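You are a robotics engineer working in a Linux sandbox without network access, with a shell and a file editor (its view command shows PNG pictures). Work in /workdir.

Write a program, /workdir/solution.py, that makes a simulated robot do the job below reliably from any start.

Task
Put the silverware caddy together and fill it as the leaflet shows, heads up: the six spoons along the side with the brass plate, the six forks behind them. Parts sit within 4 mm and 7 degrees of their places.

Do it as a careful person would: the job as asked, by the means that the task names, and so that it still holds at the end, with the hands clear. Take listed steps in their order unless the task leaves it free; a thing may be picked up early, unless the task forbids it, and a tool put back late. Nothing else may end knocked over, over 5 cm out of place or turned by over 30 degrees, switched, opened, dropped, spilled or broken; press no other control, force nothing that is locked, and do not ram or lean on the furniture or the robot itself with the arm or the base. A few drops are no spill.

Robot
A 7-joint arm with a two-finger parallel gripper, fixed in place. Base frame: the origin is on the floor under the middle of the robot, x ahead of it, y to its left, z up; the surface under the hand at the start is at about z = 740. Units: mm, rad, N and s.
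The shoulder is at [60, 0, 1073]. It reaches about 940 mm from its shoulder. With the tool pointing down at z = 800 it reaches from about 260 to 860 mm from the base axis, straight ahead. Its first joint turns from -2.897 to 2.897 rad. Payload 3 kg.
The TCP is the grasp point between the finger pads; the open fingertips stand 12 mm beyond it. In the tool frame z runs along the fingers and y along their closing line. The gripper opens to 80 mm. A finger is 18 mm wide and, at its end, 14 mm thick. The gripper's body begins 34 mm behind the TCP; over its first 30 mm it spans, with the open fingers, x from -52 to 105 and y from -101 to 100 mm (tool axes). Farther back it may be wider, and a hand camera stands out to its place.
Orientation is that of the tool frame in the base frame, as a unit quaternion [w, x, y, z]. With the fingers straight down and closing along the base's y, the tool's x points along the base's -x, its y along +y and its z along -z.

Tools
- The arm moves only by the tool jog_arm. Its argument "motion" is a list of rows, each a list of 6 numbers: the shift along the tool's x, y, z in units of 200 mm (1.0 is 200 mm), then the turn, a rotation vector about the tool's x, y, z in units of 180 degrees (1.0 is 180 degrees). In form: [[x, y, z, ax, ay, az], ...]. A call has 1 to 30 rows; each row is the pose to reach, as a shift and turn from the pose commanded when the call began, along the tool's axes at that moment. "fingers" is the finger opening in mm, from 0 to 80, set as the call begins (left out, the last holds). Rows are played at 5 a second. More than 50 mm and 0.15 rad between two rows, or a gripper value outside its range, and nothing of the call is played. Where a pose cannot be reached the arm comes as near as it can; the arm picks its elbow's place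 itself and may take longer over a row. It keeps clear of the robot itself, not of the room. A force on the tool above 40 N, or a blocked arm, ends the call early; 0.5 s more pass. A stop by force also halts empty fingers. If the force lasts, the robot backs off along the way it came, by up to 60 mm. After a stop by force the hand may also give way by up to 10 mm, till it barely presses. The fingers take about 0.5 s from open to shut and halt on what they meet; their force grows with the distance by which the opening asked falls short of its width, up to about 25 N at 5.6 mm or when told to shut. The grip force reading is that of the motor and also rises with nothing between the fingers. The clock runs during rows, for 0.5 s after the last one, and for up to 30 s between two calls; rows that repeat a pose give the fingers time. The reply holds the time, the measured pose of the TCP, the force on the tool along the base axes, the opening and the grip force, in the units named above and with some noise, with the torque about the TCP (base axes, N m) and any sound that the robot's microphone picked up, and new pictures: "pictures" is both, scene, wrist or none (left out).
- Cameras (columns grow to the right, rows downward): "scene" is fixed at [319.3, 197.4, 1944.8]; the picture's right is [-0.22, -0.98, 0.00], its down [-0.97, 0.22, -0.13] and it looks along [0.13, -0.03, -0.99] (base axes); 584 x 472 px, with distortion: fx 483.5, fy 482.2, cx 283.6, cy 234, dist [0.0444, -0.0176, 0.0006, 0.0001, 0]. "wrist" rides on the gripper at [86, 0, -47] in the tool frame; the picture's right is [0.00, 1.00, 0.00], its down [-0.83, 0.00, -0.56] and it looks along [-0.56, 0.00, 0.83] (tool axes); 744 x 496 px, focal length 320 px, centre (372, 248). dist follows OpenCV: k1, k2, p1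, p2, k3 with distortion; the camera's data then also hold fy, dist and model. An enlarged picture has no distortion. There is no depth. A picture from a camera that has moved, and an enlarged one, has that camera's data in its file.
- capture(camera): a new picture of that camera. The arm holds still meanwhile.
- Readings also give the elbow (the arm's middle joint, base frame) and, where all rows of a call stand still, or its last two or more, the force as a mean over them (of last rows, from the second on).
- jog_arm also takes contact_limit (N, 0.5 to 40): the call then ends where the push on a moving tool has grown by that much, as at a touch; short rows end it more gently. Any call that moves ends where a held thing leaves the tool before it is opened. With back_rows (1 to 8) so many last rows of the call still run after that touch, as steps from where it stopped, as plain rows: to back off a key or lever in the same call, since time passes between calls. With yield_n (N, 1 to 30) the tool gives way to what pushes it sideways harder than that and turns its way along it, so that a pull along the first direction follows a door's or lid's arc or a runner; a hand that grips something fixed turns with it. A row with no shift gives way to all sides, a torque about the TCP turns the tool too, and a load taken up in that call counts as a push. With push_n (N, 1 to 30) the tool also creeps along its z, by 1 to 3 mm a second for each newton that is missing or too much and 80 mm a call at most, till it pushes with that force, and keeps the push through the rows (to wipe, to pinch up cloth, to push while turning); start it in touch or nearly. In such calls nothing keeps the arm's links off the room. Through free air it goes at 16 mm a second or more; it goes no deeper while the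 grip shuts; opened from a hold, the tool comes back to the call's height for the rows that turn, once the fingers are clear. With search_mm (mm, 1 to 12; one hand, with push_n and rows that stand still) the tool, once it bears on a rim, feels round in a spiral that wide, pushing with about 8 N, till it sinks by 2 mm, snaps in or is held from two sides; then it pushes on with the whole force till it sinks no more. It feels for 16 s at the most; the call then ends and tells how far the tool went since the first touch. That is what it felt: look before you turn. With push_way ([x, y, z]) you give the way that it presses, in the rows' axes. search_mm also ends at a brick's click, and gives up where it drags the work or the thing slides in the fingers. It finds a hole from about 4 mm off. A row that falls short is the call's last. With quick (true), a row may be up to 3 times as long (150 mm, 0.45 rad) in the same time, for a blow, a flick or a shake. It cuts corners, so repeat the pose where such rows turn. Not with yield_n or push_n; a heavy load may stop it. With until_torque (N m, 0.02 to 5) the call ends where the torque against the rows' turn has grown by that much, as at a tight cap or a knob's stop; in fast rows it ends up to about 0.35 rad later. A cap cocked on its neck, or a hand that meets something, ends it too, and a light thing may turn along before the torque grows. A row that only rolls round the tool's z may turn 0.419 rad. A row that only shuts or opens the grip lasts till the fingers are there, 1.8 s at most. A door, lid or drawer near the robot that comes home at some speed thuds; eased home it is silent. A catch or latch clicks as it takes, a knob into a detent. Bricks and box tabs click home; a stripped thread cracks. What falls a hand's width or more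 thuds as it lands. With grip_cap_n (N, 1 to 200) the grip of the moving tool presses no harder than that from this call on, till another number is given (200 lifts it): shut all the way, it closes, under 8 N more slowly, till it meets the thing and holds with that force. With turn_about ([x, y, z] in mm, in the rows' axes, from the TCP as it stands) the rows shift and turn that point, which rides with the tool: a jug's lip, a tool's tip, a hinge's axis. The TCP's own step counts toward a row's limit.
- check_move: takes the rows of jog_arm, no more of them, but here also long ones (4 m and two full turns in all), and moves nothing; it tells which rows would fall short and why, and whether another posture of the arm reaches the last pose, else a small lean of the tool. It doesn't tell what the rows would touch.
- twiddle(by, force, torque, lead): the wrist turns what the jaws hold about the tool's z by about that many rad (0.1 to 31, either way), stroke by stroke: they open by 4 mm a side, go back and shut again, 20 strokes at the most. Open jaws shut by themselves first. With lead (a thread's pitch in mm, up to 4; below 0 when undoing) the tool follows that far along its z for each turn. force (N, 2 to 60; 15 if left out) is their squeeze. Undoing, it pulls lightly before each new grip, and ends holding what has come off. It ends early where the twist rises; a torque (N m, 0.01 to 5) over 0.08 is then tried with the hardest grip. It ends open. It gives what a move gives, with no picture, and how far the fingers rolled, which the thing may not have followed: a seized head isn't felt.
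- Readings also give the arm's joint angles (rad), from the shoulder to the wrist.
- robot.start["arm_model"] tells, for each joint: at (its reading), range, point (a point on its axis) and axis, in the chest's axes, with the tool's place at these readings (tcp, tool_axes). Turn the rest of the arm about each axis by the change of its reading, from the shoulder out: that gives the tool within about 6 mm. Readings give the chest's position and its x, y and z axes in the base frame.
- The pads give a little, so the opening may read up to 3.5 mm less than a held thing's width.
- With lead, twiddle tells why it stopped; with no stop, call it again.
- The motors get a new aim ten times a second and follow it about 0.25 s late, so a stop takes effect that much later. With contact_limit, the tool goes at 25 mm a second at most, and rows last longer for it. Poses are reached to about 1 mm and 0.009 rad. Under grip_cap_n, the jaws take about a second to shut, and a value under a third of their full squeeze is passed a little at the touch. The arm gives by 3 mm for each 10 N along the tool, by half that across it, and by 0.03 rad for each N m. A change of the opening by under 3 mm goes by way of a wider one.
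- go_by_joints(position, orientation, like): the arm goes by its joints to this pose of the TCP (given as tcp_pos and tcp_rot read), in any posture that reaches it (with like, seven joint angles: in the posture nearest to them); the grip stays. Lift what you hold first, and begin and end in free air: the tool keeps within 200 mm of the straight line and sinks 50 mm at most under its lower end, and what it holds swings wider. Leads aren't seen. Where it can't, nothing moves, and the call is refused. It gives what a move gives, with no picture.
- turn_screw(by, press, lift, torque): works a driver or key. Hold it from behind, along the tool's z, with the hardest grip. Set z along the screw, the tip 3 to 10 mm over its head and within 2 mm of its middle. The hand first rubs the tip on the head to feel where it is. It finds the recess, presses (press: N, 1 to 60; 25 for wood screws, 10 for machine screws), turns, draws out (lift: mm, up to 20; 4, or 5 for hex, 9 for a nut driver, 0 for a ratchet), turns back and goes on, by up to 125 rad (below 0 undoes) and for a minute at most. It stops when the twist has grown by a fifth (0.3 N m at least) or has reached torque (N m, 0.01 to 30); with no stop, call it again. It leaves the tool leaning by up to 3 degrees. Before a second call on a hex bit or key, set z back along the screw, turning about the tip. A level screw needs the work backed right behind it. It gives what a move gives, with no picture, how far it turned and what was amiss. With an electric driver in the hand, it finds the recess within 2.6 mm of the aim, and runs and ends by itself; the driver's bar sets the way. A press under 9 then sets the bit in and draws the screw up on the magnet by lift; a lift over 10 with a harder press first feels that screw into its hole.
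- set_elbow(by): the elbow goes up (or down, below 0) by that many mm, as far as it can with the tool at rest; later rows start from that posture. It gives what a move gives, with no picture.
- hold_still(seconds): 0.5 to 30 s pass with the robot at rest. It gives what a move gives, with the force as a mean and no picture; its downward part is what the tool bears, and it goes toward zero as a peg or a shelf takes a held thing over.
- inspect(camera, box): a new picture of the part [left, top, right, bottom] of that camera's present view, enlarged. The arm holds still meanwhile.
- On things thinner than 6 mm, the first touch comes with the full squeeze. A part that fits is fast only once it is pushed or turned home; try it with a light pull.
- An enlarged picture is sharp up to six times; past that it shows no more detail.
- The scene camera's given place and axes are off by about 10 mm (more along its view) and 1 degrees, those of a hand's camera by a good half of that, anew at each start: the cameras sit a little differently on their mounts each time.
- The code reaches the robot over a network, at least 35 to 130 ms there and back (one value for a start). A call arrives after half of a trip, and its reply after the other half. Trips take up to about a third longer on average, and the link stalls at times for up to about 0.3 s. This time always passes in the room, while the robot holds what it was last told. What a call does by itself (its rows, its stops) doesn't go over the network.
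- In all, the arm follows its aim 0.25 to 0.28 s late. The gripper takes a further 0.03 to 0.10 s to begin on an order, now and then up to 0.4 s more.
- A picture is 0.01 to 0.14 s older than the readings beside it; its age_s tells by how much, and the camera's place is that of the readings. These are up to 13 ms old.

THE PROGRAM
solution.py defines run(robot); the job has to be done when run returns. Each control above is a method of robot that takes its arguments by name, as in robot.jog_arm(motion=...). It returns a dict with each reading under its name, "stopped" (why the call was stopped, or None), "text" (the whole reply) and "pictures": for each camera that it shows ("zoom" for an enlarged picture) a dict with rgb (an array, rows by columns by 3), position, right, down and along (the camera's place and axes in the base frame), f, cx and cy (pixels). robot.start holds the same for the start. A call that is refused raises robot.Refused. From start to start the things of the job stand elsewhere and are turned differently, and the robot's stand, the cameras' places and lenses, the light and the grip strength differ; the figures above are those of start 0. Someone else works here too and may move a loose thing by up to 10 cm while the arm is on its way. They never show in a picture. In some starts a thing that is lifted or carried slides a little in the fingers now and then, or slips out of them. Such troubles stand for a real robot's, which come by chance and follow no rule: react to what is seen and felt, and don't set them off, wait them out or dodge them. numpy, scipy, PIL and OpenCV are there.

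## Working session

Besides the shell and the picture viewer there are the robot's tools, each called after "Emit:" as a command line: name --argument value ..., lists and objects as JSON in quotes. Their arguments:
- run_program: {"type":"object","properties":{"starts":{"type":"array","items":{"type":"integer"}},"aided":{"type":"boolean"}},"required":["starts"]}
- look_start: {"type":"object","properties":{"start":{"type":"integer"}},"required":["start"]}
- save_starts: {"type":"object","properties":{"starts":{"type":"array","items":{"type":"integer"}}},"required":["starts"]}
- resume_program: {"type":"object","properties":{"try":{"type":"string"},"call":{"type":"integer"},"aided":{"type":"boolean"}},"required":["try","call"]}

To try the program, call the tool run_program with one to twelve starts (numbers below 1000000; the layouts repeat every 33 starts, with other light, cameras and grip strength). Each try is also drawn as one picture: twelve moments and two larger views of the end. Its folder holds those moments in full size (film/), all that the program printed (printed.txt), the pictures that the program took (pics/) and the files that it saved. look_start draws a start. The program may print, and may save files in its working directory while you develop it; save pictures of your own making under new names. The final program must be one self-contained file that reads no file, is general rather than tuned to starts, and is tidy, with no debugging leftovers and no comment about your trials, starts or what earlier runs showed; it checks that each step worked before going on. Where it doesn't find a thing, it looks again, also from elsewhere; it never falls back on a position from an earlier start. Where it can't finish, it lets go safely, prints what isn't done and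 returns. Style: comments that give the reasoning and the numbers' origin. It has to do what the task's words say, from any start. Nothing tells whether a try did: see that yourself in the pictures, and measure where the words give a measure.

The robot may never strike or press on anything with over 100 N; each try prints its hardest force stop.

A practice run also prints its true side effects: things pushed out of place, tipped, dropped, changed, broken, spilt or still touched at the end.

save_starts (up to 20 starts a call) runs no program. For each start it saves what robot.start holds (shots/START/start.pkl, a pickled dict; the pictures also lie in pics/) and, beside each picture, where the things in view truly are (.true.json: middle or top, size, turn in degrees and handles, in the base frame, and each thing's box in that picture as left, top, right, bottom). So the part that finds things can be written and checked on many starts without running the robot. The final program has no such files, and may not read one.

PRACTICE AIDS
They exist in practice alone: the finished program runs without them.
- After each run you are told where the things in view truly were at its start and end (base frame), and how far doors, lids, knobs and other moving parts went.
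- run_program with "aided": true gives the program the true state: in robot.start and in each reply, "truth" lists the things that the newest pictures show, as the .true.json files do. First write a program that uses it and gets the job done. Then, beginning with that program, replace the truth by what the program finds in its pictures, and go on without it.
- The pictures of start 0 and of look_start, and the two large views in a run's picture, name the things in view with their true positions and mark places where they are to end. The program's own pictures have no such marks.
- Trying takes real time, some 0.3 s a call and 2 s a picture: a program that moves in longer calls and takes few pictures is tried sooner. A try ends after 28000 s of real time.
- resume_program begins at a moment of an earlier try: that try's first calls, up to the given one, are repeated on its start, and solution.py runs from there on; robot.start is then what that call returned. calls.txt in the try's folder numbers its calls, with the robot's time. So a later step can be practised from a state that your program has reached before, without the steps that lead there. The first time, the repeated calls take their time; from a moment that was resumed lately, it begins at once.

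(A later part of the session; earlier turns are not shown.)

```bash
cd /workdir && sed -n 180,336p solution.py; cat src/c_arm.py
```

```text
HOLES_X = (-110.0, -66.0, -22.0, 22.0, 66.0, 110.0)   # along the base, 44 apart
ROW_Y = {"spoon": -34.0, "fork": 34.0}                # the brass plate is on the side of -y
SLOT_X = 147.0
BASE_HEIGHT = 26.0
SOCKET_DEPTH = 12.0
TENON = 15.0
SHOULDER_HEIGHT = 52.0      # the rails rest on the ends this far over the base
PEG_TOP = 69.0
RAIL_THICKNESS = 12.0
HOLDER_HEIGHT = 21.0
HANDLE_RADIUS = 7.5
HANDLE_LENGTH = 94.0
CUTLERY = ("fork", "spoon")

# Each part's kind, x and y on the base, in the order of the leaflet.
PLACES = ([("end", x, 0.0) for x in (-SLOT_X, SLOT_X)] + [("rail", 0.0, ROW_Y[kind]) for kind in CUTLERY]
          + [(kind, x, ROW_Y[kind]) for kind in CUTLERY for x in HOLES_X])
HOLES = PLACES[4:]

# Origin in the middle of the top face.
BASE = Shape([block((-165, 165), (-62, 62), (-BASE_HEIGHT, 0), DARK)],
             [round_rim(x, y, 0, 9.25) for x in HOLES_X for y in ROW_Y.values()]
             + [slot_rim(-SLOT_X), slot_rim(SLOT_X)])

# Origin in the middle of the body's underside, x along its width.
END = Shape([plate([(55.7, 0), (55.7, 12), (48.5, SHOULDER_HEIGHT)], (-6, 6), PINE),
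             plate([(17.3, SHOULDER_HEIGHT), (7.7, 73.5)], (-6, 6), PINE),
             plate([(13.8, 73.5), (5, 94.5)], (-6, 6), PINE),
             plate([(9.5, 94.5), (0.2, 119)], (-6, 6), PINE),
             block((-18, 18), (-6, 6), (-TENON, 0))]
            + [lathe([(4, SHOULDER_HEIGHT), (4, PEG_TOP)], x=y, sides=10) for y in ROW_Y.values()])

END_CENTRE = np.array([0, 0, 36.0])     # of its green face


def green_skin():
    """An end's green body in cells: their bare faces' middles from its centre, and normals as long as their areas."""
    def inside(point):
        return any((solid.faces @ np.append(point, 1) < 0).all() for solid in END.solids if solid.colour is PINE)

    cell = np.array([7.4, 12, 7.4])
    middles = filter(inside, cell * [(x, 0, z + 0.5) for x in range(-8, 9) for z in range(16)])
    faces = [(middle + way * cell / 2 - END_CENTRE, way * cell.prod() / cell)
             for middle in middles for way in np.vstack([np.eye(3), -np.eye(3)]) if not inside(middle + way * cell)]
    return np.swapaxes(faces, 0, 1)


END_SKIN = green_skin()

# The wooden block that an end stands in at first, in the frame of that end.
HOLDER = Shape([block((-40, 40), (-31, 31), (-HOLDER_HEIGHT, 0))])

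# Origin in the middle of the underside, x along its length.
RAIL = Shape([block((-160, 160), (-15, 15), (0, RAIL_THICKNESS), WOOD)],
             [round_rim(x, 0, RAIL_THICKNESS, 9.25) for x in HOLES_X]
             + [round_rim(x, 0, RAIL_THICKNESS, 5) for x in (-SLOT_X, SLOT_X)])

# Origin at the handle's end, z toward the head, the hollow side toward -y.
HANDLE = lathe([(4.5, 0), (6.8, 1.2), (7.4, 3.5), (7.4, HANDLE_LENGTH)], RED)
STEM = [HANDLE, lathe([(7.5, HANDLE_LENGTH), (7.5, 101.3), (6.1, 105.1), (3.9, 107.8)]),
        strip([(2.9, -0.6, 108), (2.9, -0.8, 133)])]
FORK = Shape(STEM + [strip([(4.1, -0.7, 132.5), (9, 0.7, 140.2), (11.7, 1.5, 146), (11.7, 1.7, 154.5)]),
                     strip([(11.7, 1.7, 154.5), (11.4, 0.5, 167)]),
                     strip([(11.4, 0.5, 167), (11.1, -1.9, 178), (10.6, -5, 190)])])
SPOON = Shape(STEM + [Solid([(17.7 * size * x * (1 - 0.07 * z), y, max(156.6 + 28.1 * size * z, 130.2))
                             for size, y in ((1, -2.8), (1, -0.4), (0.7, 2), (0.35, 4.1))
                             for x, z, _ in map(direction, np.arange(7.5, 360, 15))])])

# A piece on a table at z = 0, hollow side up, its head toward x.
LYING = shift(z=HANDLE_RADIUS) @ turn(z=-90) @ turn(x=-90)

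SHAPES = {"base": BASE, "end": END, "holder": HOLDER, "rail": RAIL, "fork": FORK, "spoon": SPOON,
          "handle": Shape(STEM[:2]), "fork head": Shape(FORK.solids[2:]), "spoon head": Shape(SPOON.solids[2:])}


def seat_of(place):
    """The pose, in the base's frame, of the part that belongs in a place."""
    kind, x, y = place
    if kind == "end":
        return shift(x, y) @ turn(z=90)
    return shift(x, y, SHOULDER_HEIGHT if kind == "rail" else -SOCKET_DEPTH)


class Thing:
    """A part, where it is believed to be, and from what distance it was measured (inf: only glimpsed)."""

    def __init__(self, kind, pose):
        self.kind, self.pose, self.distance = kind, pose, np.inf

    @property
    def shape(self):
        return SHAPES[self.kind]

    @property
    def middle(self):
        return carry(self.pose, self.shape.middle)

    @property
    def points(self):
        return carry(self.pose, self.shape.points)

    @property
    def stands(self):
        return self.pose[2, 2] > 0.8

    def overlaps(self, other):
        """Whether the two can only be one and the same thing, seen twice."""
        if self.kind in CUTLERY and other.kind in CUTLERY:
            apart = carry(inverse(self.pose), carry(other.pose, [0, 0, HANDLE_LENGTH / 2]))
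            return norm(apart[:2]) < 12 and abs(apart[2] - HANDLE_LENGTH / 2) < 80
        # An end that is only glimpsed may be taken for a lying one; two holders are 62 mm apart at least.
        if self.kind == other.kind == "end" and norm((self.middle - other.middle)[:2]) < 55:
            return True
        apart = abs(carry(inverse(self.pose), other.middle) - self.shape.middle)
        return self.kind == other.kind and apart[0] < 0.7 * self.shape.high[0] * 2 and norm(apart[1:]) < 25


FINGERTIP = 12.0        # beyond the TCP


def hand_boxes(opening):
    """The hand as boxes in the tool frame, each as its lowest and highest corner.

    Fingertips, body width and camera reach are the robot's data. The fingers
    thicken from 14 to 27 mm toward the body, which is 64 mm deep but for a
    narrow middle; both were read from pictures of the hand.
    """
    boxes = [[(-33, -101, -100), (33, 101, -34)],
             [(-52, -20, -100), (105, 20, -34)],
             [(-75, -75, -200), (75, 75, -100)]]
    inner = opening / 2
    for half, thick, top, tip in ((9, 14, -7, 12), (10, 20, -15, -7), (11, 27, -34, -15)):
        boxes += [[(-half, inner, top), (half, inner + thick, tip)],
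                  [(-half, -inner - thick, top), (half, -inner, tip)]]
    return np.array(boxes, float)


def gap(boxes, pose, points):
    """Least distance of the points from boxes that ride on the pose; below 0 inside."""
    local = carry(inverse(pose), points)
    local = local[norm(local) < 330]
    if not len(local):
        return np.inf
    outside = np.maximum(boxes[:, None, 0] - local, local - boxes[:, None, 1])
    return float((norm(np.maximum(outside, 0)) + np.minimum(outside.max(2), 0)).min())


# ---------------------------------------------------------------- seeing

# The hand camera in the tool frame as the robot's data give it. It really sits
# up to a centimetre and a degree from there, which calibrate() measures.
NOMINAL_MOUNT = shift(86, 0, -47) @ turn(y=-34.1) @ turn(z=90)

# Added to colour values before a logarithm, so that the grain of nearly black
# pixels does not pass for colour.


# ---------------------------------------------------------------- the arm

def tool_pose(point, yaw, lean=0.0):
    """The fingers down at the point, the camera looking toward the yaw.

    With a lean the fingertips point that way too, by so many degrees.
    """
    return shift(*point) @ turn(z=yaw) @ turn(y=180 - lean)


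def yaw_of(pose):
    return heading(pose[:3, 1]) - 90


def is_level(pose):
    """Whether the fingers point more sideways than down."""
    return pose[2, 2] > -0.6


def raised(pose, height):
    return shift(z=height) @ pose


def askew(pose, angle):
    """The pose turned on the spot about the vertical."""
    return placed_at(turn(z=angle) @ pose, pose[:3, 3])


def between(start, goal, stride):
    """Poses along the straight way to the goal, within a row's 50 mm and 0.15 rad."""
    way, spin = goal[:3, 3] - start[:3, 3], rotation_vector(inverse(start) @ goal)
    count = int(max(norm(way) / stride, norm(spin) / min(8.0, stride))) + 1
    return [shift(*way * part) @ start @ turn(*spin * part) for part in np.arange(1, count + 1) / count]


class Arm:
    """Moves the tool to poses in the base frame.

    Rows count from the pose last commanded, which the robot does not report,
    so it is kept here as the aim.
    """

    # From the robot's arm model: the wrist's centre lies 207 mm behind the TCP
    # and 88 mm off the tool's axis, on the side that the last joint turns it to.
    WRIST_BEHIND, WRIST_ASIDE, LAST_JOINT = 207.0, 88.0, (-117.0, 207.0)
    # Shoulder to elbow, elbow to wrist, and the angle by which that line leaves the forearm's own axis.
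    UPPER_ARM, FOREARM, FOREARM_CRANK = 326.6, 392.8, 12.1
    # The hand's turn from the line out from the shoulder. Past the last joint's
    # end the elbow swings aside, which gives some 20 degrees more.
    SWIVEL = (-112.0, 230.0)

    def __init__(self, robot):
        self.robot = robot
        self.reading = robot.start
        self.aim = self.pose
        self.shoulder = np.add(robot.start["chest position"], robot.start["arm_model"]["point"][1])

    @property
    def pose(self):
        w, x, y, z = self.reading["tcp_rot"]
        pose = shift(*self.reading["tcp_pos"])
        pose[:3, :3] = Rotation.from_quat([x, y, z, w]).as_matrix()
        return pose

    @property
    def opening(self):
        return self.reading["width"]

    def bearing(self, point):
        return heading(point - self.shoulder)

    def radius(self, point):
        return norm((point - self.shoulder)[:2])

    def around(self, bearing, radius, height):
        return np.append((self.shoulder + radius * direction(bearing))[:2], height)

    def swivel(self, pose):
        """The hand's turn from the line out from the shoulder, cut where the last joint cannot go."""
        middle = 0 if is_level(pose) else np.mean(self.SWIVEL)
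        return wrap(yaw_of(pose) - self.bearing(pose[:3, 3]) - middle) + middle

    def offline(self, pose):
        """How far to the side the axis of a level hand passes the shoulder."""
        return abs(carry(inverse(pose), self.shoulder)[1])

    def wrist(self, pose):
        """In the tool's frame: the side on which the wrist's centre lies, and the line from there to the shoulder."""
        shoulder = carry(inverse(pose), self.shoulder)
        side, middle = heading(shoulder), np.mean(self.SWIVEL)
        if not is_level(pose):
            side = np.clip(wrap(side - middle) + middle, *self.LAST_JOINT)
        return side, shoulder - self.WRIST_ASIDE * direction(side) + self.WRIST_BEHIND * UP

    def slack(self, pose):
        """How much farther than this pose the arm could stretch."""
        return self.UPPER_ARM + self.FOREARM - norm(self.wrist(pose)[1])

    def swing(self, pose):
        """How many degrees the elbow has to swing aside for this pose; the straighter the arm, the more."""
        side, line = self.wrist(pose)
        cosine = (self.FOREARM ** 2 + line @ line - self.UPPER_ARM ** 2) / (2 * self.FOREARM * norm(line))
        cone = np.arccos(min(cosine, 1)) + np.radians(self.FOREARM_CRANK)
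        return np.degrees(np.arcsin(min(abs(line @ direction(side + 90)) / norm(line) / np.sin(cone), 1)))

    def spans(self, pose, slack):
        """Whether the arm is long enough for the pose; past 40 degrees of swing, other joints run to their ends."""
        return self.slack(pose) > slack and self.swing(pose) < 40

    def reaches(self, pose, slack=10.0):
        if is_level(pose):
            # Joint 5 ends 16 degrees short of a half turn, so no posture
            # serves if the hand's axis passes within 110 mm of the shoulder.
            return self.spans(pose, slack) and self.offline(pose) > 200
        # Leaning outward by over 22 degrees, the wrist comes straight unless the arm is stretched out.
        straight = pose[:3, 2] @ direction(self.bearing(pose[:3, 3])) > np.sin(np.radians(22)) and self.slack(pose) > 50
        return (self.spans(pose, slack) and self.radius(pose[:3, 3]) > 240 and not straight
                and self.SWIVEL[0] < self.swivel(pose) < self.SWIVEL[1])

    def sweep(self, start, goal, stride=45.0):
        """Poses round the shoulder to the goal, the hand turning the way its last joint allows."""
        if is_level(start) != is_level(goal):
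            # The wrist only comes level while the fingers point across the arm.
            across = np.clip(self.swivel(start if is_level(start) else goal), -90, 90)
            point = (start[:3, 3] + goal[:3, 3]) / 2
            halfway = tool_pose(point, self.bearing(point) + across, -45)
            return self.arc(start, halfway, stride) + self.arc(halfway, goal, stride)
        return self.arc(start, goal, stride)

    def arc(self, start, goal, stride):
        def polar(pose):
            point = pose[:3, 3]
            return np.array([self.bearing(point), self.radius(point), point[2], self.swivel(pose)])

        first, change = polar(start), polar(goal) - polar(start)
        change[0] = wrap(change[0])
        tilts = [turn(z=-yaw_of(pose)) @ placed_at(pose, np.zeros(3)) for pose in (start, goal)]
        tilting = rotation_vector(inverse(tilts[0]) @ tilts[1])
        length = norm([np.radians(change[0]) * max(first[1], first[1] + change[1]), *change[1:3]])
        count = int(max(length / stride, (abs(change[0] + change[3]) + norm(tilting)) / 8)) + 1
        poses = []
        for part in np.arange(1, count + 1) / count:
            bearing, radius, height, swivel = first + change * part
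            poses.append(shift(*self.around(bearing, radius, height)) @ turn(z=bearing + swivel)
                         @ tilts[0] @ turn(*tilting * part))
        return poses

    def play(self, poses, picture=False, **options):
        """Go through the poses; gives why the robot stopped early, or None."""
        for first in range(0, len(poses), 30):
            chunk = poses[first:first + 30]
            steps = [inverse(self.aim) @ pose for pose in chunk]
            rows = [[*map(float, step[:3, 3] / 200), *map(float, rotation_vector(step) / 180)] for step in steps]
            if picture and first + 30 >= len(poses):
                options["pictures"] = "wrist"
            self.reading = self.robot.jog_arm(motion=rows, **options)
            if self.reading["stopped"]:
                self.aim = self.pose
                return self.reading["stopped"]
            self.aim = chunk[-1]
        return None

    def follow(self, poses, **options):
        """Go through the poses, where nothing should be in the way."""
        stopped = self.play(poses, **options)
        if stopped:
            raise Trouble(f"the move was {stopped.split(';')[0]}")
        miss = inverse(self.aim) @ self.pose
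        # The arm lags a fast move by up to 3 mm; much more means that it could not follow.
        if norm(miss[:3, 3]) > 15 or norm(rotation_vector(miss)) > 4:
            self.aim = self.pose
            raise Trouble("the arm fell short of its aim")
        # A stop leaves the aim known only roughly, and the miss tells by how
        # much. But each move also lands some 0.5 mm off at random, so only
        # half of the miss is believed at a time.
        self.aim = self.aim @ twist(np.append(miss[:3, 3], rotation_vector(miss)) / 2)

    def raise_elbow(self):
        """Bring the elbow back up if it has swung aside; rows leave it wherever it has got to."""
        wrist = carry(self.aim, [0, 0, -self.WRIST_BEHIND])
        if abs((self.reading["elbow"] - self.shoulder) @ direction(self.bearing(wrist) + 90)) > 70:
            self.reading = self.robot.set_elbow(by=200.0)

    def twisted(self):
        """Rows let the third joint drift by some 30 degrees with each part, and past 60 the arm turns over."""
        return abs(np.degrees(self.reading["joint angles"][2])) > 30

    def untwist(self, goal):
        """Go by the joints to a pose high in free air, with the elbow up and the whole arm in one plane."""
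        like = np.radians([self.bearing(goal[:3, 3]), -25, 0, 135, 0, 70, 0])
        x, y, z, w = Rotation.from_matrix(goal[:3, :3]).as_quat().tolist()
        self.reading = self.robot.go_by_joints(position=goal[:3, 3].tolist(), orientation=[w, x, y, z],
                                               like=like.tolist())
        self.aim = self.pose

    def move(self, goal, stride=40.0, **options):
        self.follow(between(self.aim, goal, stride), **options)

    def touch(self, goal, force=3.0, stride=2.0):
        """Creep toward the goal; gives whether something was met on the way.

        A stop takes effect 0.25 s late and the arm yields 0.3 mm to the
        newton, so 2 mm a row adds some 8 N to the force asked for.
        """
        stopped = self.play(between(self.aim, goal, stride), contact_limit=force)
        if stopped and "left the tool" in stopped:
            raise Trouble("the part slipped out of the fingers")
        return bool(stopped)

    def feel_for_hole(self):
        """Let the robot press the held part on a rim and feel round until it sinks."""
        self.play([self.aim] * 5, push_n=8.0, search_mm=4.0, push_way=[float(part) for part in -self.aim[2, :3]])
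        self.aim = self.pose

    def settle(self, goal, tolerance=0.5, point=(0, 0, 0)):
        """Go to the goal over again until a point that rides on the tool is where the goal has it."""
        for _ in range(5):
            self.move(goal, stride=8.0)
            miss = carry(goal, point) - carry(self.pose, point)
            if norm(miss[:2]) < tolerance and abs(miss[2]) < 2 * tolerance:
                break

    def fingers(self, opening):
        """Open or shut the fingers and wait for them; gives the opening then read."""
        self.follow([self.aim] * 3, fingers=float(opening))
        return self.opening
```

```bash
cd /workdir && cat src/d_job.py src/e_hands.py
```

```text
# ---------------------------------------------------------------- knowing where things are

FIRST_TABLE_HEIGHT = 740.0      # as the robot's data give it; felt exactly later


class Bench:
    """The arm, its camera, and what is known of the things on the table."""

    def __init__(self, robot):
        self.arm = Arm(robot)
        self.mount = NOMINAL_MOUNT
        self.table = FIRST_TABLE_HEIGHT
        self.base = None
        self.loose = []         # things lying about
        self.holders = []
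        self.vacated = []       # parts as they lay before they were taken, which marks free table
        self.staged = None      # a piece that stands in the caddy on its way to its place
        self.fitted = []        # the places of the caddy that have their part
        self.held = None        # the part in the hand, with its pose in the tool frame
        self.fallen = []        # parts that slipped out of the fingers, as they were at that moment

    # ------------------------------------------------------------ things

    def caddy(self):
        """The base and what has been put on it."""
        if self.base is None:
            return []
        seats = [(place[0], seat_of(place)) for place in self.fitted] + [self.staged] * bool(self.staged)
        return [self.base] + [Thing(kind, self.base.pose @ seat) for kind, seat in seats]

    def in_hand(self):
        return [Thing(self.held.kind, self.arm.pose @ self.held.pose)] if self.held else []

    def things(self):
        return self.caddy() + self.loose + self.holders

    def obstacles(self, but=None):
        return np.vstack([np.zeros((0, 3))] + [thing.points for thing in self.things() if thing is not but])

    # ------------------------------------------------------------ travelling

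    def travel(self, goal, opening=None, **options):
        """Go up, across and down to the goal, no higher than it takes to pass 20 mm clear of everything."""
        arm = self.arm
        boxes = hand_boxes(arm.opening if opening is None else opening)
        if self.held:
            lumps = [carry(self.held.pose, solid.corners) for solid in self.held.shape.solids]
            boxes = np.concatenate([boxes, [(lump.min(0), lump.max(0)) for lump in lumps]])
        points = self.obstacles()
        start = arm.aim
        for height in np.arange(0, 300, 15) + max(start[2, 3], goal[2, 3]):
            first, last = (self.within_reach(raised(pose, height - pose[2, 3])) for pose in (start, goal))
            if min(gap(boxes, pose, points) for pose in [first] + arm.sweep(first, last, 20.0)) > 20:
                break
        else:
            raise Trouble("there is no clear way for the hand")
        # The arm cuts corners unless a row is repeated there.
        poses = between(start, first, 40) + [first] if height > start[2, 3] + 1 else []
        poses += [self.within_reach(pose) for pose in arm.sweep(first, last, 38.0)]
        if norm(last[:3, 3] - goal[:3, 3]) > 1:
            poses += [last] + between(last, goal, 40)
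        if opening is not None:
            options["fingers"] = float(opening)
        arm.follow(poses + [goal] * 2, **options)

    def rest(self):
        """Draw the hand back and put the arm in its plain posture.

        Going by the joints it may sink 50 mm and tilt, so it starts 200 mm over the tallest piece.
        """
        arm = self.arm
        bearing = arm.bearing(self.base.middle if self.base else arm.aim[:3, 3])
        home = tool_pose(arm.around(bearing, 400, self.table + 410), bearing)
        try:
            self.travel(home)
        except Trouble:
            # A twisted arm may fall short, which does no harm once it is up.
            if arm.pose[2, 3] < home[2, 3] - 40:
                raise
        arm.untwist(home)

    def within_reach(self, pose):
        """The pose, drawn toward the shoulder as far as the arm's length demands."""
        inward = shift(*-2 * direction(self.arm.bearing(pose[:3, 3])))
        while not self.arm.spans(pose, 9) and self.arm.radius(pose[:3, 3]) > 300:
            pose = inward @ pose
        return pose

    # ------------------------------------------------------------ looking

    def last_view(self):
        """The picture that came with the last move."""
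        return View(self.arm.reading["pictures"]["wrist"], self.arm.pose, self.arm.opening, self.mount, self.table)

    def look(self):
        self.arm.follow([self.arm.aim], picture=True)
        return self.last_view()

    def look_at(self, point, height=240.0, yaw=None, slant=14.0, lean=-8.0):
        """A picture of the point from that height over it, the line of sight so far off the vertical.

        The fingers hide what lies more than 49 degrees off the tool's axis
        and the picture ends at -4, so slant less lean should be near 22.
        """
        yaw = self.arm.bearing(point) if yaw is None else yaw
        eye = point + height * (UP - np.tan(np.radians(slant)) * direction(yaw))
        pose = self.within_reach(tool_pose(eye, yaw, lean) @ shift(*-self.mount[:3, 3]))
        close = 260 - self.arm.radius(pose[:3, 3])
        pose = shift(*max(close, 0) * direction(self.arm.bearing(point))) @ pose
        pose = raised(pose, self.headroom(pose))
        self.travel(self.within_reach(pose), opening=None if self.held else 80, picture=True)
        return self.last_view()

    def headroom(self, pose):
        """How far the open hand has to be raised from this pose to be well clear."""
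        boxes, points = hand_boxes(80), self.obstacles()
        return next((rise for rise in range(0, 200, 10) if gap(boxes, raised(pose, rise), points) > 25), 200)

    def take_in(self, view, *more):
        """Bring the loose things up to date from a picture, the ends from more; gives those that are seen whole."""
        caddy = self.caddy()
        ends = find_ends([view, *more], caddy, self.base.middle)
        tall = caddy + ends
        fallen = any(thing.kind == "rail" for thing in self.fallen)
        rails = find_rails(view, tall, fallen) if self.missing("rail") else []
        found = [thing for thing in ends + rails + find_cutlery(view, tall)
                 if not any(thing.overlaps(part) for part in caddy[1:])]
        kept = []
        for old in self.loose:
            twins = [new for new in found if new.overlaps(old)]
            others = [thing for thing in tall if not thing.overlaps(old)]
            in_sight = view.distance(old, others) < np.inf
            gone = in_sight and agreement([view], old, others)[0] < 0.4
            # A measure from nearer stands for as long as it matches the picture.
            if not gone and all(new.distance > 1.3 * old.distance for new in twins):
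                found = [new for new in found if new not in twins]
                kept.append(old)
        self.loose = kept + found
        return [thing for thing in found if thing.distance < np.inf]

    def missing(self, kind):
        """How many parts of a kind the caddy still lacks."""
        return sum(place[0] == kind and place not in self.fitted for place in PLACES)

    def find_again(self, thing):
        """Measure a loose thing afresh; it may have been moved by up to 10 cm."""
        def alike(other):
            return other.kind == thing.kind or {other.kind, thing.kind} == set(CUTLERY)

        for farther, turned in ((0, 0), (0, 0), (100, 0), (0, 20)):
            point, yaw = thing.middle, self.arm.bearing(thing.middle) + turned
            thing.distance = np.inf
            if thing.kind == "end":
                # A standing end is seen best from its flat side; two pictures also tell if it has fallen.
                yaw += np.clip(wrap(heading(thing.pose[:3, 1]) - yaw, 180), -60, 60) * thing.stands
                views = [self.look_at(point, 210.0 + farther, yaw + aside, 34, 12) for aside in (30, -30)]
            else:
                views = [self.look_at(point, (340.0 if thing.kind == "rail" else 230.0) + farther, yaw, 20, -3)]
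            whole = self.take_in(*views)
            near = [other for other in self.loose if alike(other) and norm(other.middle - point) < 130]
            if near:
                thing = min(near, key=lambda other: norm(other.middle - point))
                if thing in whole and norm(thing.middle - point) < 40:
                    return thing
        self.loose = [other for other in self.loose if other is not thing]
        raise Trouble(f"the {thing.kind} is not where it was")

    def search(self, kind):
        """The loose things of a kind; if none is known, the table round the base is looked over until one is."""
        def known():
            return [thing for thing in self.loose if thing.kind == kind]

        bearing, radius = self.arm.bearing(self.base.middle), self.arm.radius(self.base.middle)
        spots = [self.arm.around(bearing + turned, radius + farther, self.table) for turned, farther in
                 ((0, -140), (30, -40), (-30, -40), (48, 60), (-48, 60), (15, 80), (-15, 80), (35, -200), (-35, -200))]
        while spots and not known():
            # What stands shows best from the side, what lies from above.
            slant, lean = (32, 12) if kind == "end" else (14, -8)
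            self.take_in(self.look_at(spots.pop(0), 340.0, None, slant, lean))
        if not known() and kind in CUTLERY:
            for piece in [thing for thing in self.loose if thing.kind in CUTLERY]:
                self.take_in(self.look_at(piece.middle, 200.0))
        if not known():
            raise Trouble(f"no loose {kind} is to be seen")
        return known()

    def take_stock(self, holes):
        """See which of these holes have a piece in them, from one side after another until all are known."""
        unseen = list(holes)
        for turned in (0, 35, -35, 70, -70):
            if not unseen:
                break
            point = np.mean([carry(self.base.pose @ seat_of(hole), [0, 0, HANDLE_LENGTH]) for hole in unseen], 0)
            view = self.look_at(point, 210.0, self.arm.bearing(point) + turned, 36, 10)
            for hole in list(unseen):
                filled = shows_handle(view, self.base.pose @ seat_of(hole), self.caddy())
                print("stock", hole, turned, filled)  #DBG
                if filled is not None:
                    unseen.remove(hole)
                if filled is False and hole in self.fitted:
                    self.fitted.remove(hole)
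                if filled and hole not in self.fitted:
                    self.staged = hole[0], seat_of(hole)

    # ------------------------------------------------------------ the base and the camera

    def find_base(self):
        """Sweep the camera round from where the hand starts until the whole base is in a picture."""
        start = self.arm.bearing(self.arm.pose[:3, 3])
        for radius in (600, 480, 720):
            for turned in (0, 30, -30, 60, -60):
                view = self.look_at(self.arm.around(start + turned, radius, self.table), 390.0, slant=16)
                for base in find_long_part(view, "base", rises=range(-12, 13, 6)):
                    if view.shows(base.points).mean() > 0.9 and agreement([view], base)[0] > 0.8:
                        point = np.append(base.pose[:2, 3], self.table + BASE_HEIGHT)
                        return Thing("base", shift(*point) @ turn(z=heading(base.pose[:3, 0])))
        raise Trouble("the base is not to be seen")

    def calibrate(self):
        """Find the base, its brass side, the table's height and the camera's true place on the hand."""
        self.base = self.find_base()
        point = self.base.pose[:3, 3]
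        yaw = self.arm.bearing(point) + wrap(heading(self.base.pose[:3, 1]) - self.arm.bearing(point), 180)
        # Turning, leaning and shifting the hand aside between the pictures
        # sets an error of the camera's place apart from one of the base's.
        left, right = np.clip([yaw + 75, yaw - 75], *self.arm.bearing(point) + np.array([-100, 100]))
        sights = [(-130, 270, left, 22, 0), (0, 260, yaw, 10, -14), (130, 270, right, 22, 0),
                  (-110, 250, yaw, 20, -4), (90, 230, yaw, 40, 12)]
        views = [self.look_at(point + aside * direction(way + 90), height, way, slant, lean)
                 for aside, height, way, slant, lean in sights]
        bases = find_long_part(views[1], "base", rises=range(-18, 19, 6))
        if not bases:
            raise Trouble("the base is not where it was")
        point = np.append(bases[0].pose[:2, 3], point[2])
        base = Thing("base", shift(*point) @ turn(z=heading(bases[0].pose[:3, 0])))
        views[1].mount = inverse(views[1].tool) @ base.pose @ inverse(bases[0].pose) @ views[1].camera
        for view in views:
            view.mount = views[1].mount
        share, _ = fit(views, base, (20, 20, 0, 0, 0, 3), reaches=(14, 10, 8, 6, 4, 3, 2, 2),
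                       mount_freedom=(10, 10, 10, 1, 1, 1))
        least = min(agreement([view], base)[0] for view in views)
        print("calib", round(share, 2), round(least, 2), base.pose[:3, 3], heading(base.pose[:3, 0]))  #DBG
        if share < 0.75 or least < 0.55:
            raise Trouble("the pictures of the base do not agree")
        self.base, self.mount = base, views[0].mount
        self.turn_to_brass(views[-1])
        self.feel_table()

    def check_base(self):
        """Follow the base if it has been moved."""
        def built_on(base):
            moved = base.pose @ inverse(self.base.pose)
            return [Thing(part.kind, moved @ part.pose) for part in self.caddy()]

        def match(base):
            # One row of holes looks like the other, so the ends and rails have to match too.
            parts = built_on(base)
            shares, counts = np.transpose([agreement([view], part, [p for p in parts + held if p is not part])
                                           for part in parts if part.kind not in CUTLERY])
            return shares @ counts / max(counts.sum(), 1)

        def measure(pose):
            # Of its two ways round, the nearer one keeps the brass on its side.
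            base = Thing("base", pose @ turn(z=180 * (pose[:3, 0] @ self.base.pose[:3, 0] < 0)))
            fit([view], base, others=built_on(base)[1:] + held, reaches=(6, 4, 3, 2))
            return base

        for height, turned in ((320.0, 0), (380.0, 40), (380.0, -40)):
            view = self.look_at(self.base.middle, height, self.arm.bearing(self.base.middle) + turned, 18, -4)
            held = self.in_hand()
            bases = [self.base, measure(self.base.pose)]
            print("base", max(map(match, bases)), bases[1].middle - self.base.middle)  #DBG
            if max(map(match, bases)) < 0.7:
                bases += [measure(base.pose) for base in find_long_part(view, "base", held)]
                # Rails on the ends hide much of the base, but also show where it is.
                for rail in find_long_part(view, "rail", held, [BASE_HEIGHT + SHOULDER_HEIGHT]):
                    bases += [measure(rail.pose @ shift(0, y, -SHOULDER_HEIGHT)) for y in ROW_Y.values()]
            base = max(bases, key=match)
            print("base then", len(bases), match(base), base.middle - self.base.middle)  #DBG
            if match(base) >= 0.7:
                # One picture is good to about 1 mm, the five of the calibration to less.
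                if norm(base.points - self.base.points).max() > 2:
                    self.base = base
                return

    def turn_to_brass(self, view):
        """Turn the base's frame so that the brass plate is on its side of -y."""
        def brass(view):
            facing = self.base.pose @ turn(z=180 * (carry(inverse(self.base.pose), view.camera[:3, 3])[1] > 0))
            patches = [[(side * x, -62, z) for x in stretch for side in (-1, 1) for z in (-16, -13, -10)]
                       for stretch in (range(4, 44, 4), range(64, 104, 4))]
            yellow = np.median(np.log(view.colours(view.project(carry(facing, patches))) + BLACK_LEVEL) @ WOOD, 1)
            print("brass", yellow)  #DBG
            # The plate is 100 mm long; the slate beside it gives the colour to compare with.
            return facing if yellow[0] - yellow[1] > 0.25 else None

        point, yaw = self.base.pose[:3, 3], yaw_of(view.tool)
        pose = brass(view)
        for turned in (180, 0, 180):
            if pose is None:
                swivel = np.clip(wrap(yaw + turned - self.arm.bearing(point) - 45) + 45, -95, 185)
                pose = brass(self.look_at(point, 190.0, self.arm.bearing(point) + swivel, 38, 0))
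        if pose is None:
            raise Trouble("the brass plate is not to be seen")
        self.base.pose = pose

    def feel_table(self):
        """Touch the middle of the base; pictures alone give heights only to a few mm."""
        above = tool_pose(self.base.pose[:3, 3] + (FINGERTIP + 7) * UP, self.arm.bearing(self.base.middle))
        self.travel(raised(above, 20), opening=3)
        self.arm.move(above)
        if not self.arm.touch(raised(above, -14), stride=1.0):
            raise Trouble("the base was not felt where it was seen")
        error = self.arm.pose[2, 3] - FINGERTIP - self.base.pose[2, 3]
        print("table", error)  #DBG
        self.arm.move(raised(above, 30))
        self.table += error
        self.base.pose = raised(self.base.pose, error)
        self.mount = shift(z=-error) @ self.mount


# ---------------------------------------------------------------- handling

EMPTY = 1.2     # fingers that read less hold nothing; the thinnest grip, on a fork's head, reads 3


def low_grip(x, yaw, lean=0.0):
    """The tool's pose for a part lying along x on a table at z = 0.

    With their lowest corner 2.5 mm over the table, the fingers still have half their pads on the part.
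    """
    angle = np.radians(lean)
    return tool_pose([x, 0, 2.5 + FINGERTIP * np.cos(angle) + 9 * abs(np.sin(angle))], yaw, lean)


class Hands(Bench):
    """Taking, carrying and letting go, the same for every kind of part."""

    def __init__(self, robot):
        super().__init__(robot)
        self.taken = None       # the held part as it was before it was lifted
        self.gripped = None     # its pose in the tool frame as the fingers shut

    def room(self, poses, opening, but=None, slack=10.0):
        """The hand's least distance from other things at these poses; -inf if one is out of reach."""
        if not all(self.arm.reaches(pose, slack) for pose in poses):
            return -np.inf
        boxes, points = hand_boxes(opening), self.obstacles(but)
        return min(gap(boxes, pose, points) for pose in poses)

    def grasp(self, thing, grip, opening, width, skew=0.0):
        """Take a thing of that width; the grip is the tool's pose in the thing's frame once the fingers are shut."""
        arm = self.arm
        goal = askew(thing.pose @ grip, skew)
        over = thing.points[:, 2].max() + FINGERTIP + 6 - goal[2, 3]
        self.travel(raised(goal, over + 20), opening, picture=thing in self.loose)
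        if thing in self.loose and not self.still_there(thing):
            # A fresh measure tells whether it was moved or only hard to make out.
            again = self.find_again(thing)
            if norm(again.middle - thing.middle) > 2.5 or angle_between(again.pose[:3, 0], thing.pose[:3, 0]) % 177 > 3:
                raise Trouble(f"the {thing.kind} has been moved")
            thing = again
            self.travel(raised(goal, over + 20), opening)
        arm.settle(raised(goal, over), 0.7)
        if arm.touch(goal, stride=3.0):
            if arm.pose[2, 3] > goal[2, 3] + 2:
                raise Trouble(f"the fingers met something on their way round the {thing.kind}")
            # Fingertips that bear on the table jam as they shut.
            arm.move(raised(arm.pose, 1.5))
        read = arm.fingers(0)
        print("grasp", thing.kind, read, carry(inverse(arm.pose), goal[:3, 3]))  #DBG
        # The pads give, so the opening reads up to 3.5 mm too little.
        if not width - 4.5 < read < width + 2.5:
            raise Trouble(f"the fingers shut to {read:.0f} mm, which is not the {thing.kind}'s width")
        # The pads centre the thing and turn it square to them.
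        x, _, z = carry(inverse(arm.pose), goal[:3, 3])
        self.taken, self.gripped = thing, shift(x, 0, z) @ inverse(grip)
        self.held = Thing(thing.kind, self.gripped)
        self.loose = [other for other in self.loose if other is not thing]

    def still_there(self, thing):
        """Whether the picture just taken shows the thing where it was measured."""
        seen = Thing(thing.kind, thing.pose)
        share, _ = fit([self.last_view()], seen, (1.5, 1.5, 0, 0, 0, 0.5), others=self.caddy(),
                       reaches=(6, 4, 3, 2), close=thing.kind in CUTLERY)
        print("last look", thing.kind, share, seen.middle - thing.middle)  #DBG
        return share > (0.75 if thing.stands else 0.6) and norm(seen.middle - thing.middle) < 3

    def release(self, back=30.0, wider=8.0):
        """Open the fingers a little and draw them back."""
        self.held = None
        self.arm.fingers(min(self.arm.opening + wider, 80))
        self.arm.move(self.within_reach(self.arm.aim @ shift(z=-back)), stride=15.0)

    def set_down(self, pose):
        """Carry the held part to this pose on the table and leave it there."""
        self.travel(raised(pose @ inverse(self.held.pose), 30))
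        return self.let_down(pose)

    def let_down(self, pose):
        """Lower the held part to this pose and let go."""
        self.arm.touch(raised(pose @ inverse(self.held.pose), -0.5), stride=3.0)
        self.loose.append(Thing(self.held.kind, pose))
        self.release()
        return self.loose[-1]

    def measure_held(self):
        """Correct, from the picture just taken, where the held part sits in the hand.

        Between the pads it can slide, and swing about their closing line.
        Their give and a head's curve allow a little of the rest.
        """
        view, kind, caddy = self.last_view(), self.held.kind, self.caddy()
        unmoved = Thing(kind, view.tool @ self.gripped)

        def attempt(slide, swing, reaches):
            thing = Thing(kind, shift(z=-slide) @ view.tool @ turn(y=swing) @ self.gripped)
            fit([view], thing, (2, 0.6, 4, 2, 4, 0.5), view.tool, caddy, reaches, close=True)
            # Edges that run along the pads match whatever the slide, so the others get half the say.
            _, rate, offsets, found = measure_edges(view, thing, caddy, 2.5, close=True)
            hits, telling = found & (abs(offsets) < 1.5), 1 - (rate @ view.tool[:3, 1] / norm(rate)) ** 2
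            share = (hits.mean() + hits @ telling / telling.sum()) / 2 if len(hits) > 20 else 0.0
            # Among many tries one may match by chance, so a far one has to match better.
            return share - norm(thing.points - unmoved.points).mean() / 200, thing

        tries = [attempt(0, 0, reaches) for reaches in ((4, 3, 2), (12, 8, 5, 3, 2))]
        # A part in its expected place scores 0.7 to 0.95; below that the search is widened.
        for enough, slides, swings in ((0.72, (-8, -4, 4, 8, 12, 16, 20), [0]),
                                       (0.66, range(0, 31, 6), [-30, -21, -12, -5, 5, 12, 21, 30])):
            if max(share for share, _ in tries) < enough:
                tries += [attempt(slide, swing, (8, 5, 3, 2)) for slide in slides for swing in swings]
        share, thing = max(tries, key=lambda pair: pair[0])
        change = inverse(view.tool) @ thing.pose @ inverse(self.gripped)
        print("held", kind, len(tries), share, change[:3, 3], rotation_vector(change), carry(change, self.gripped[:3, 3]) - self.gripped[:3, 3])  #DBG
        if share < 0.5:
            return
        if kind not in CUTLERY:
            # Flat pads on flat faces leave no other freedom, and the grip
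            # itself is better known than this measure's 3 mm or 2 degrees.
            motion = np.append(change[:3, 3], rotation_vector(change)) * [1, 0, 1, 0, 1, 0]
            change = twist(motion * (abs(motion) > [2.5, 0, 2.5, 0, 1.5, 0]).any())
        self.held.pose = change @ self.gripped

    def base_looks_moved(self):
        """Whether the picture just taken matches the base's edges no better than by chance, which is one in seven."""
        share, count = agreement([self.last_view()], self.base, self.caddy()[1:] + self.in_hand())
        print("base edges", share, count)  #DBG
        return count > 30 and share < 0.15

    def insert(self, seat, depth, short=lambda: -5.0, aside=(0, 0, 0)):
        """Carry the held part over its seat on the base and lower it by the depth of its joint, less so many mm.

        It is measured on the way, so far aside that no hole's rim is taken for its outline.
        """
        def seated():
            return self.base.pose @ seat @ inverse(self.held.pose)

        for _ in range(3):
            self.travel(shift(*aside) @ raised(seated(), depth + 22), picture=True)
            self.measure_held()
            if self.base_looks_moved():
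                # A rail hides too much; it has to be put back before the base can be found again.
                if self.held.kind == "rail":
                    raise Trouble("the base has been moved")
                self.check_base()
                self.travel(raised(seated(), depth + 22))
            self.arm.move(raised(seated(), depth + 18), stride=20.0)
            if self.press_home(seated(), depth, short()):
                return
            self.arm.move(raised(self.arm.aim, seated()[2, 3] + depth + 22 - self.arm.aim[2, 3]), stride=10.0)
        raise Trouble(f"the {self.held.kind} does not go into its seat")

    def press_home(self, goal, depth, short):
        """Lower the tool to the goal, feeling for the way in if the part lands on a rim; gives whether it got there."""
        def home():
            # Farther aside than the search goes, the part has slid off the rim's outer edge instead.
            miss = arm.pose[:3, 3] - goal[:3, 3]
            return miss[2] < (max(short + 2.5, 7) if short > 0 else 2.5) and norm(miss[:2]) < 9

        arm = self.arm
        # A tenon has only 0.5 mm of play, and feeling round for it tends to
        # twist the end in the fingers; so it is first tried 1 mm to each side.
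        nudges = [(0, 0), (1, 0), (-1, 0), (0, 1), (0, -1)] if self.held.kind == "end" else [(0, 0)]
        for x, y in nudges:
            aim = shift(*self.base.pose[:3, :3] @ [x, y, 0]) @ goal
            arm.settle(raised(aim, depth + 4), 0.6, self.held.pose[:3, 3])
            # 7 N slides a part down a chamfer and does not yet drag the base.
            arm.touch(raised(aim, short), 7.0, 2.0 if depth < 20 else 3.0)
            print("stop", self.held.kind, short, arm.pose[:3, 3] - goal[:3, 3], arm.reading["torque"])  #DBG
            if home():
                break
        else:
            arm.feel_for_hole()
            print("search", arm.pose[:3, 3] - goal[:3, 3])  #DBG
        if arm.opening < EMPTY:
            raise Trouble(f"the {self.held.kind} slipped out of the fingers")
        return home()
```

```bash
cd /workdir && cat dev/wrap.py dev/main.py; echo ------; cat dev/lay.py; echo ------; cat dev/sim.py | head -120; ls shots | tr '\n' ' '; ls runs | sed 's/_.*//' | uniq -c | tail -30
```

```text
# ======== dev wrapper ========
import pickle, builtins, os, traceback, time as _time
np.set_printoptions(precision=2, suppress=True, linewidth=200)
_out = open('out.txt', 'w'); _state = {'n': 0, 't': 0}
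def print(*a, **k):
    builtins.print('[%d %.0fs]' % (_state['n'], _state['t']), *[round(float(x), 2) if isinstance(x, (float, np.floating)) else x for x in a], file=_out, flush=True)
class Proxy:
    def __init__(s, robot): s._r = robot; s.start = robot.start; s.Refused = robot.Refused; s.log = open('calls.log', 'w'); s.truth = None
    def __getattr__(s, name):
        f = getattr(s._r, name)
        def call(**kw):
            job = _state.get('job'); spy = job is not None and _state.get('spy') and job.held and name == 'jog_arm' and 'fingers' not in kw and len(kw['motion']) > 2
            if spy: kw['pictures'] = 'wrist'
            r = f(**kw); _state['n'] += 1; _state['t'] = r.get('time', _state['t'])
            if 'truth' in r: s.truth = r['truth']
            builtins.print(_state['n'], name, len(kw.get('motion', [])), {k: v for k, v in kw.items() if k != 'motion'}, '->', r.get('time'), r.get('tcp_pos'), r.get('tcp_rot'), 'F', r.get('mean force', r.get('contact_force')), 'T', r.get('torque'), 'w', r.get('width'), r.get('grip_force'), 'J', np.degrees(r.get('joint angles', [])).round(), (r.get('stopped') or '')[:70], {k: v for k, v in r.items() if k not in _KNOWN} or '', file=s.log, flush=True)
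            if spy and 'truth' in r:
                w, x, y, z = r['tcp_rot']; T = shift(*r['tcp_pos']); T[:3, :3] = Rotation.from_quat([x, y, z, w]).as_matrix(); t = Thing(job.held.kind, T @ job.held.pose)
                L = sorted(truth_near(s, t.kind, t.middle, 300), key=lambda e: norm(e[1] - t.middle))
                if L: print('   spy', t.kind, 'off', (T[:3, :3].T @ (L[0][1] - t.middle)).round(0), 'tilt', L[0][3], round(angle_between(t.pose[:3, 2], UP)), 'yaw', L[0][2], round(heading(t.pose[:3, 0])), 'w', r['width'])
            return r
        return call
_KNOWN={'stopped','text','time','tcp_pos','tcp_rot','contact_force','mean force','torque','width','grip_force','joint angles','elbow',"joints allow a turn about the tool's z of",'chest position','chest axes','pictures','truth'}
_view = Bench.last_view
def _logged_view(self):
    v = _view(self); picture = self.arm.reading['pictures']['wrist']
    os.makedirs('views', exist_ok=True)
    pickle.dump(dict(picture={k: picture[k] for k in ('f', 'cx', 'cy')}, png=cv2.imencode('.png', np.asarray(picture['rgb'])[..., ::-1])[1], tool=v.tool, opening=self.arm.opening, mount=self.mount, table=self.table, ncaddy=len(self.caddy()),
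                     things=[(t.kind, t.pose) for t in self.things()], load=[(t.kind, t.pose) for t in ([Thing(self.held.kind, self.arm.pose @ self.held.pose)] if self.held else [])], truth=self.arm.robot.truth), open('views/%04d.pkl' % _state['n'], 'wb'))
    return v
Bench.last_view = _logged_view
def _pack(x):
    if isinstance(x, Thing): return ('THING', dict(x.__dict__))
    if isinstance(x, list): return [_pack(y) for y in x]
    return x
def _unpack(x):
    if isinstance(x, tuple) and x and isinstance(x[0], str) and x[0] == 'THING':
        t = Thing.__new__(Thing); t.__dict__.update(x[1]); return t
    if isinstance(x, list): return [_unpack(y) for y in x]
    return x
def checkpoint(job):
    os.makedirs('state', exist_ok=True)
    d = {k: _pack(v) for k, v in job.__dict__.items() if k != 'arm'}
    pickle.dump((d, job.arm.aim, job.arm.shoulder, _state['n'], job.arm.robot.start['pictures']['wrist']), open('state/%04d.pkl' % _state['n'], 'wb')); print('checkpoint')
def restore(cls, robot, path):
    d, aim, shoulder, n, pic = pickle.load(open(path, 'rb'))
    robot.start = dict(robot.start); robot.start.setdefault('arm_model', {'point': [0, [60, 0, 0]]}); robot.start['pictures'] = {'wrist': pic}
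    job = cls(robot); job.__dict__.update({k: _unpack(v) for k, v in d.items()}); job.arm.aim = aim; job.arm.shoulder = shoulder; _state['n'] = n
    return job
def truth_near(robot, name, point, radius=120):
    t = robot.truth or []; t = t['things'] if isinstance(t, dict) else t
    return [(x['name'].split()[-1], x['centre'], x['yaw'], x['tilt']) for x in t if name in x['name'] and norm(np.array(x['centre']) - point) < radius]
def _trouble(self):
    try:
        self.arm.play([self.arm.aim], picture=True); self.last_view()
        k = self.held.kind if self.held else self.to_do()[0][0]
        print('   truth', truth_near(self.arm.robot, k, self.arm.pose[:3, 3], 250), 'tcp', self.arm.pose[:3, 3])
    except Exception: print(traceback.format_exc())
def _fitted(self):
    t = self.caddy()[-1]
    print('FITTED', self.fitted[-1], truth_near(self.arm.robot, t.kind, t.middle, 25), t.middle, heading(self.base.pose[:3, 0]), 'real %.0f cpu %.0f' % (_time.time() - _t0, _time.process_time()))
Job.debug_trouble = _trouble; Job.debug_fitted = _fitted
_run = run; _Job = Job
def run(robot):
    global _t0, Job; _t0 = _time.time()
    robot = Proxy(robot); b = _Job(robot); _state.update(job=b, spy='truth' in robot.start); Job = lambda r: b
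    try:
        _run(robot)
        builtins.print('left:', b.to_do(), 't', _state['t'])
    except Exception: print(traceback.format_exc()); builtins.print('EXC')
------
exec(open('/workdir/dev/off.py').read())
import json
class Fake:
    Refused=KeyboardInterrupt
    def __init__(s,st): s.start=st
def layout(S):
    st=pickle.load(open(f'/workdir/shots/{S}/start.pkl','rb')); T={}
    for f in glob.glob(f'/workdir/shots/{S}/**/*.true.json',recursive=True):
        t=json.load(open(f)); t=t['things'] if isinstance(t,dict) else t
        for x in t: T[(x['name'],tuple(x['centre']))]=x
    j=Job(Fake(st))
    for x in T.values():
        k=x['name'].split()[-1]; c=np.array(x['centre'],float)
        if k=='base': j.base=Thing(k,shift(*c+[0,0,13])@turn(z=x['yaw']))
        elif k=='end': j.loose.append(Thing(k,shift(*c-[0,0,52])@turn(z=x['yaw'])))
        elif k=='rail': j.loose.append(Thing(k,shift(*c-[0,0,6])@turn(z=x['yaw'])))
        elif k in CUTLERY: j.loose.append(Thing(k,lying_pose(np.append(c[:2],747.5)-direction(x['yaw']+90)*(95 if k=='fork' else 92.5),x['yaw']+90)))
    return j
if __name__=='__main__' and len(sys.argv)==1:
    ims=[]
    for S in range(22):
        j=layout(S); a=j.arm; b=a.bearing(j.base.middle); K=inverse(shift(*a.shoulder)@turn(z=b))
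        im=np.full((270,500,3),255,np.uint8); P=lambda p:tuple((np.array([250,400])-carry(K,p)[[1,0]]*0.38).astype(int).tolist())
        for r in (747,790,853): cv2.circle(im,(250,400),int(r*.38),(200,200,200))
        for t in j.things():
            for s in t.shape.solids: cv2.fillConvexPoly(im,cv2.convexHull(np.array([P(p) for p in carry(t.pose,s.corners)])),{'fork':(0,150,150),'spoon':(200,0,200),'base':(60,60,60),'end':(0,150,0),'rail':(200,150,50)}[t.kind])
        cv2.putText(im,str(S),(4,14),0,.5,(255,0,0)); ims.append(im)
        print(S,[sum(t.kind==k for t in j.loose) for k in ('end','rail','fork','spoon')],'base r %.0f yaw %.0f'%(a.radius(j.base.middle),wrap(heading(j.base.pose[:3,1])-b)),'handle r',sorted(int(a.radius(carry(t.pose,[0,0,20]))) for t in j.loose if t.kind in CUTLERY)[-3:],'shoulder z %.0f'%a.shoulder[2])
    sheet(ims,4,scale=0.7)
------
__name__='x'
exec(open('/workdir/dev/lay.py').read())
_p=print
for S in map(int,sys.argv[1:]):
    j=layout(S); out=[]; t0=time.time()
    print=lambda *a:None
    for place in PLACES[:4]:
        k=place[0]; t=[t for t in j.loose if t.kind==k][0]; j.loose.remove(t); j.fitted.append(place)
        if k=='end': j.holders.append(Thing('holder',t.pose))
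        else: j.vacated.append(t)
    holes=[p for p in PLACES[4:] if abs(p[1])>100]
    ms=[j.staging('spoon',h,handle_grip(90)) for h in holes]; out.append(str([(round(m,1),round(heading(s[:3,0]))) for m,s in ms]))
    hole=max(holes,key=lambda h:j.staging('spoon',h,handle_grip(90))[0]-j.arm.radius(carry(j.base.pose,[*h[1:],0]))/100)
    for place in [p for p in PLACES[4:] if p!=hole]+[hole]:
        k=place[0]; point=carry(j.base.pose,seat_of(place)[:3,3]); th=[t for t in j.loose if t.kind==k]
        if th:
            t=min(th,key=lambda t:(j.lifting_grip(t) is None,norm(t.middle-point))); g=j.lifting_grip(t); o=k[0]
            if g is None:
                def fake(piece,grip,*a): raise KeyError(grip[2,3])
                j.grasp=fake
                try: j.bring_near(t)
                except KeyError as e: o+='>%.0f'%e.args[0]
                except Trouble: o+='FAIL'
                g=handle_grip(90)
            j.loose.remove(t); j.vacated.append(t)
        else: o='-'
        m,s=j.staging(k,hole,g)
        hg=[min(j.arm.slack(raised(j.base.pose@q@h,r)) if j.arm.reaches(j.base.pose@q@h,-99) else -999 for q in (s,seat_of(place)) for r in (0,91)) for h in head_grips(k)]
        out.append(o+':%.0f/%.0f/%.0f'%(m,heading(s[:3,0]),max(hg))); j.fitted.append(place)
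    _p(S,'%.0fs'%(time.time()-t0),' '.join(out))
0 1 10 11 12 13 14 15 16 17 18 19 2 20 21 3 4 5 6 7 8 9       2 016
      1 017
      1 018
      3 019
      3 020
      4 021
      4 022
     12 023
      6 024
      8 025
     10 026
      2 028
      1 029
      1 030
      2 031
      2 032
      1 033
      2 034
     12 035
     10 036
     10 037
      6 038
      6 039
      8 040
      6 041
     12 042
      4 043
      4 044
     10 045
     11 046
```

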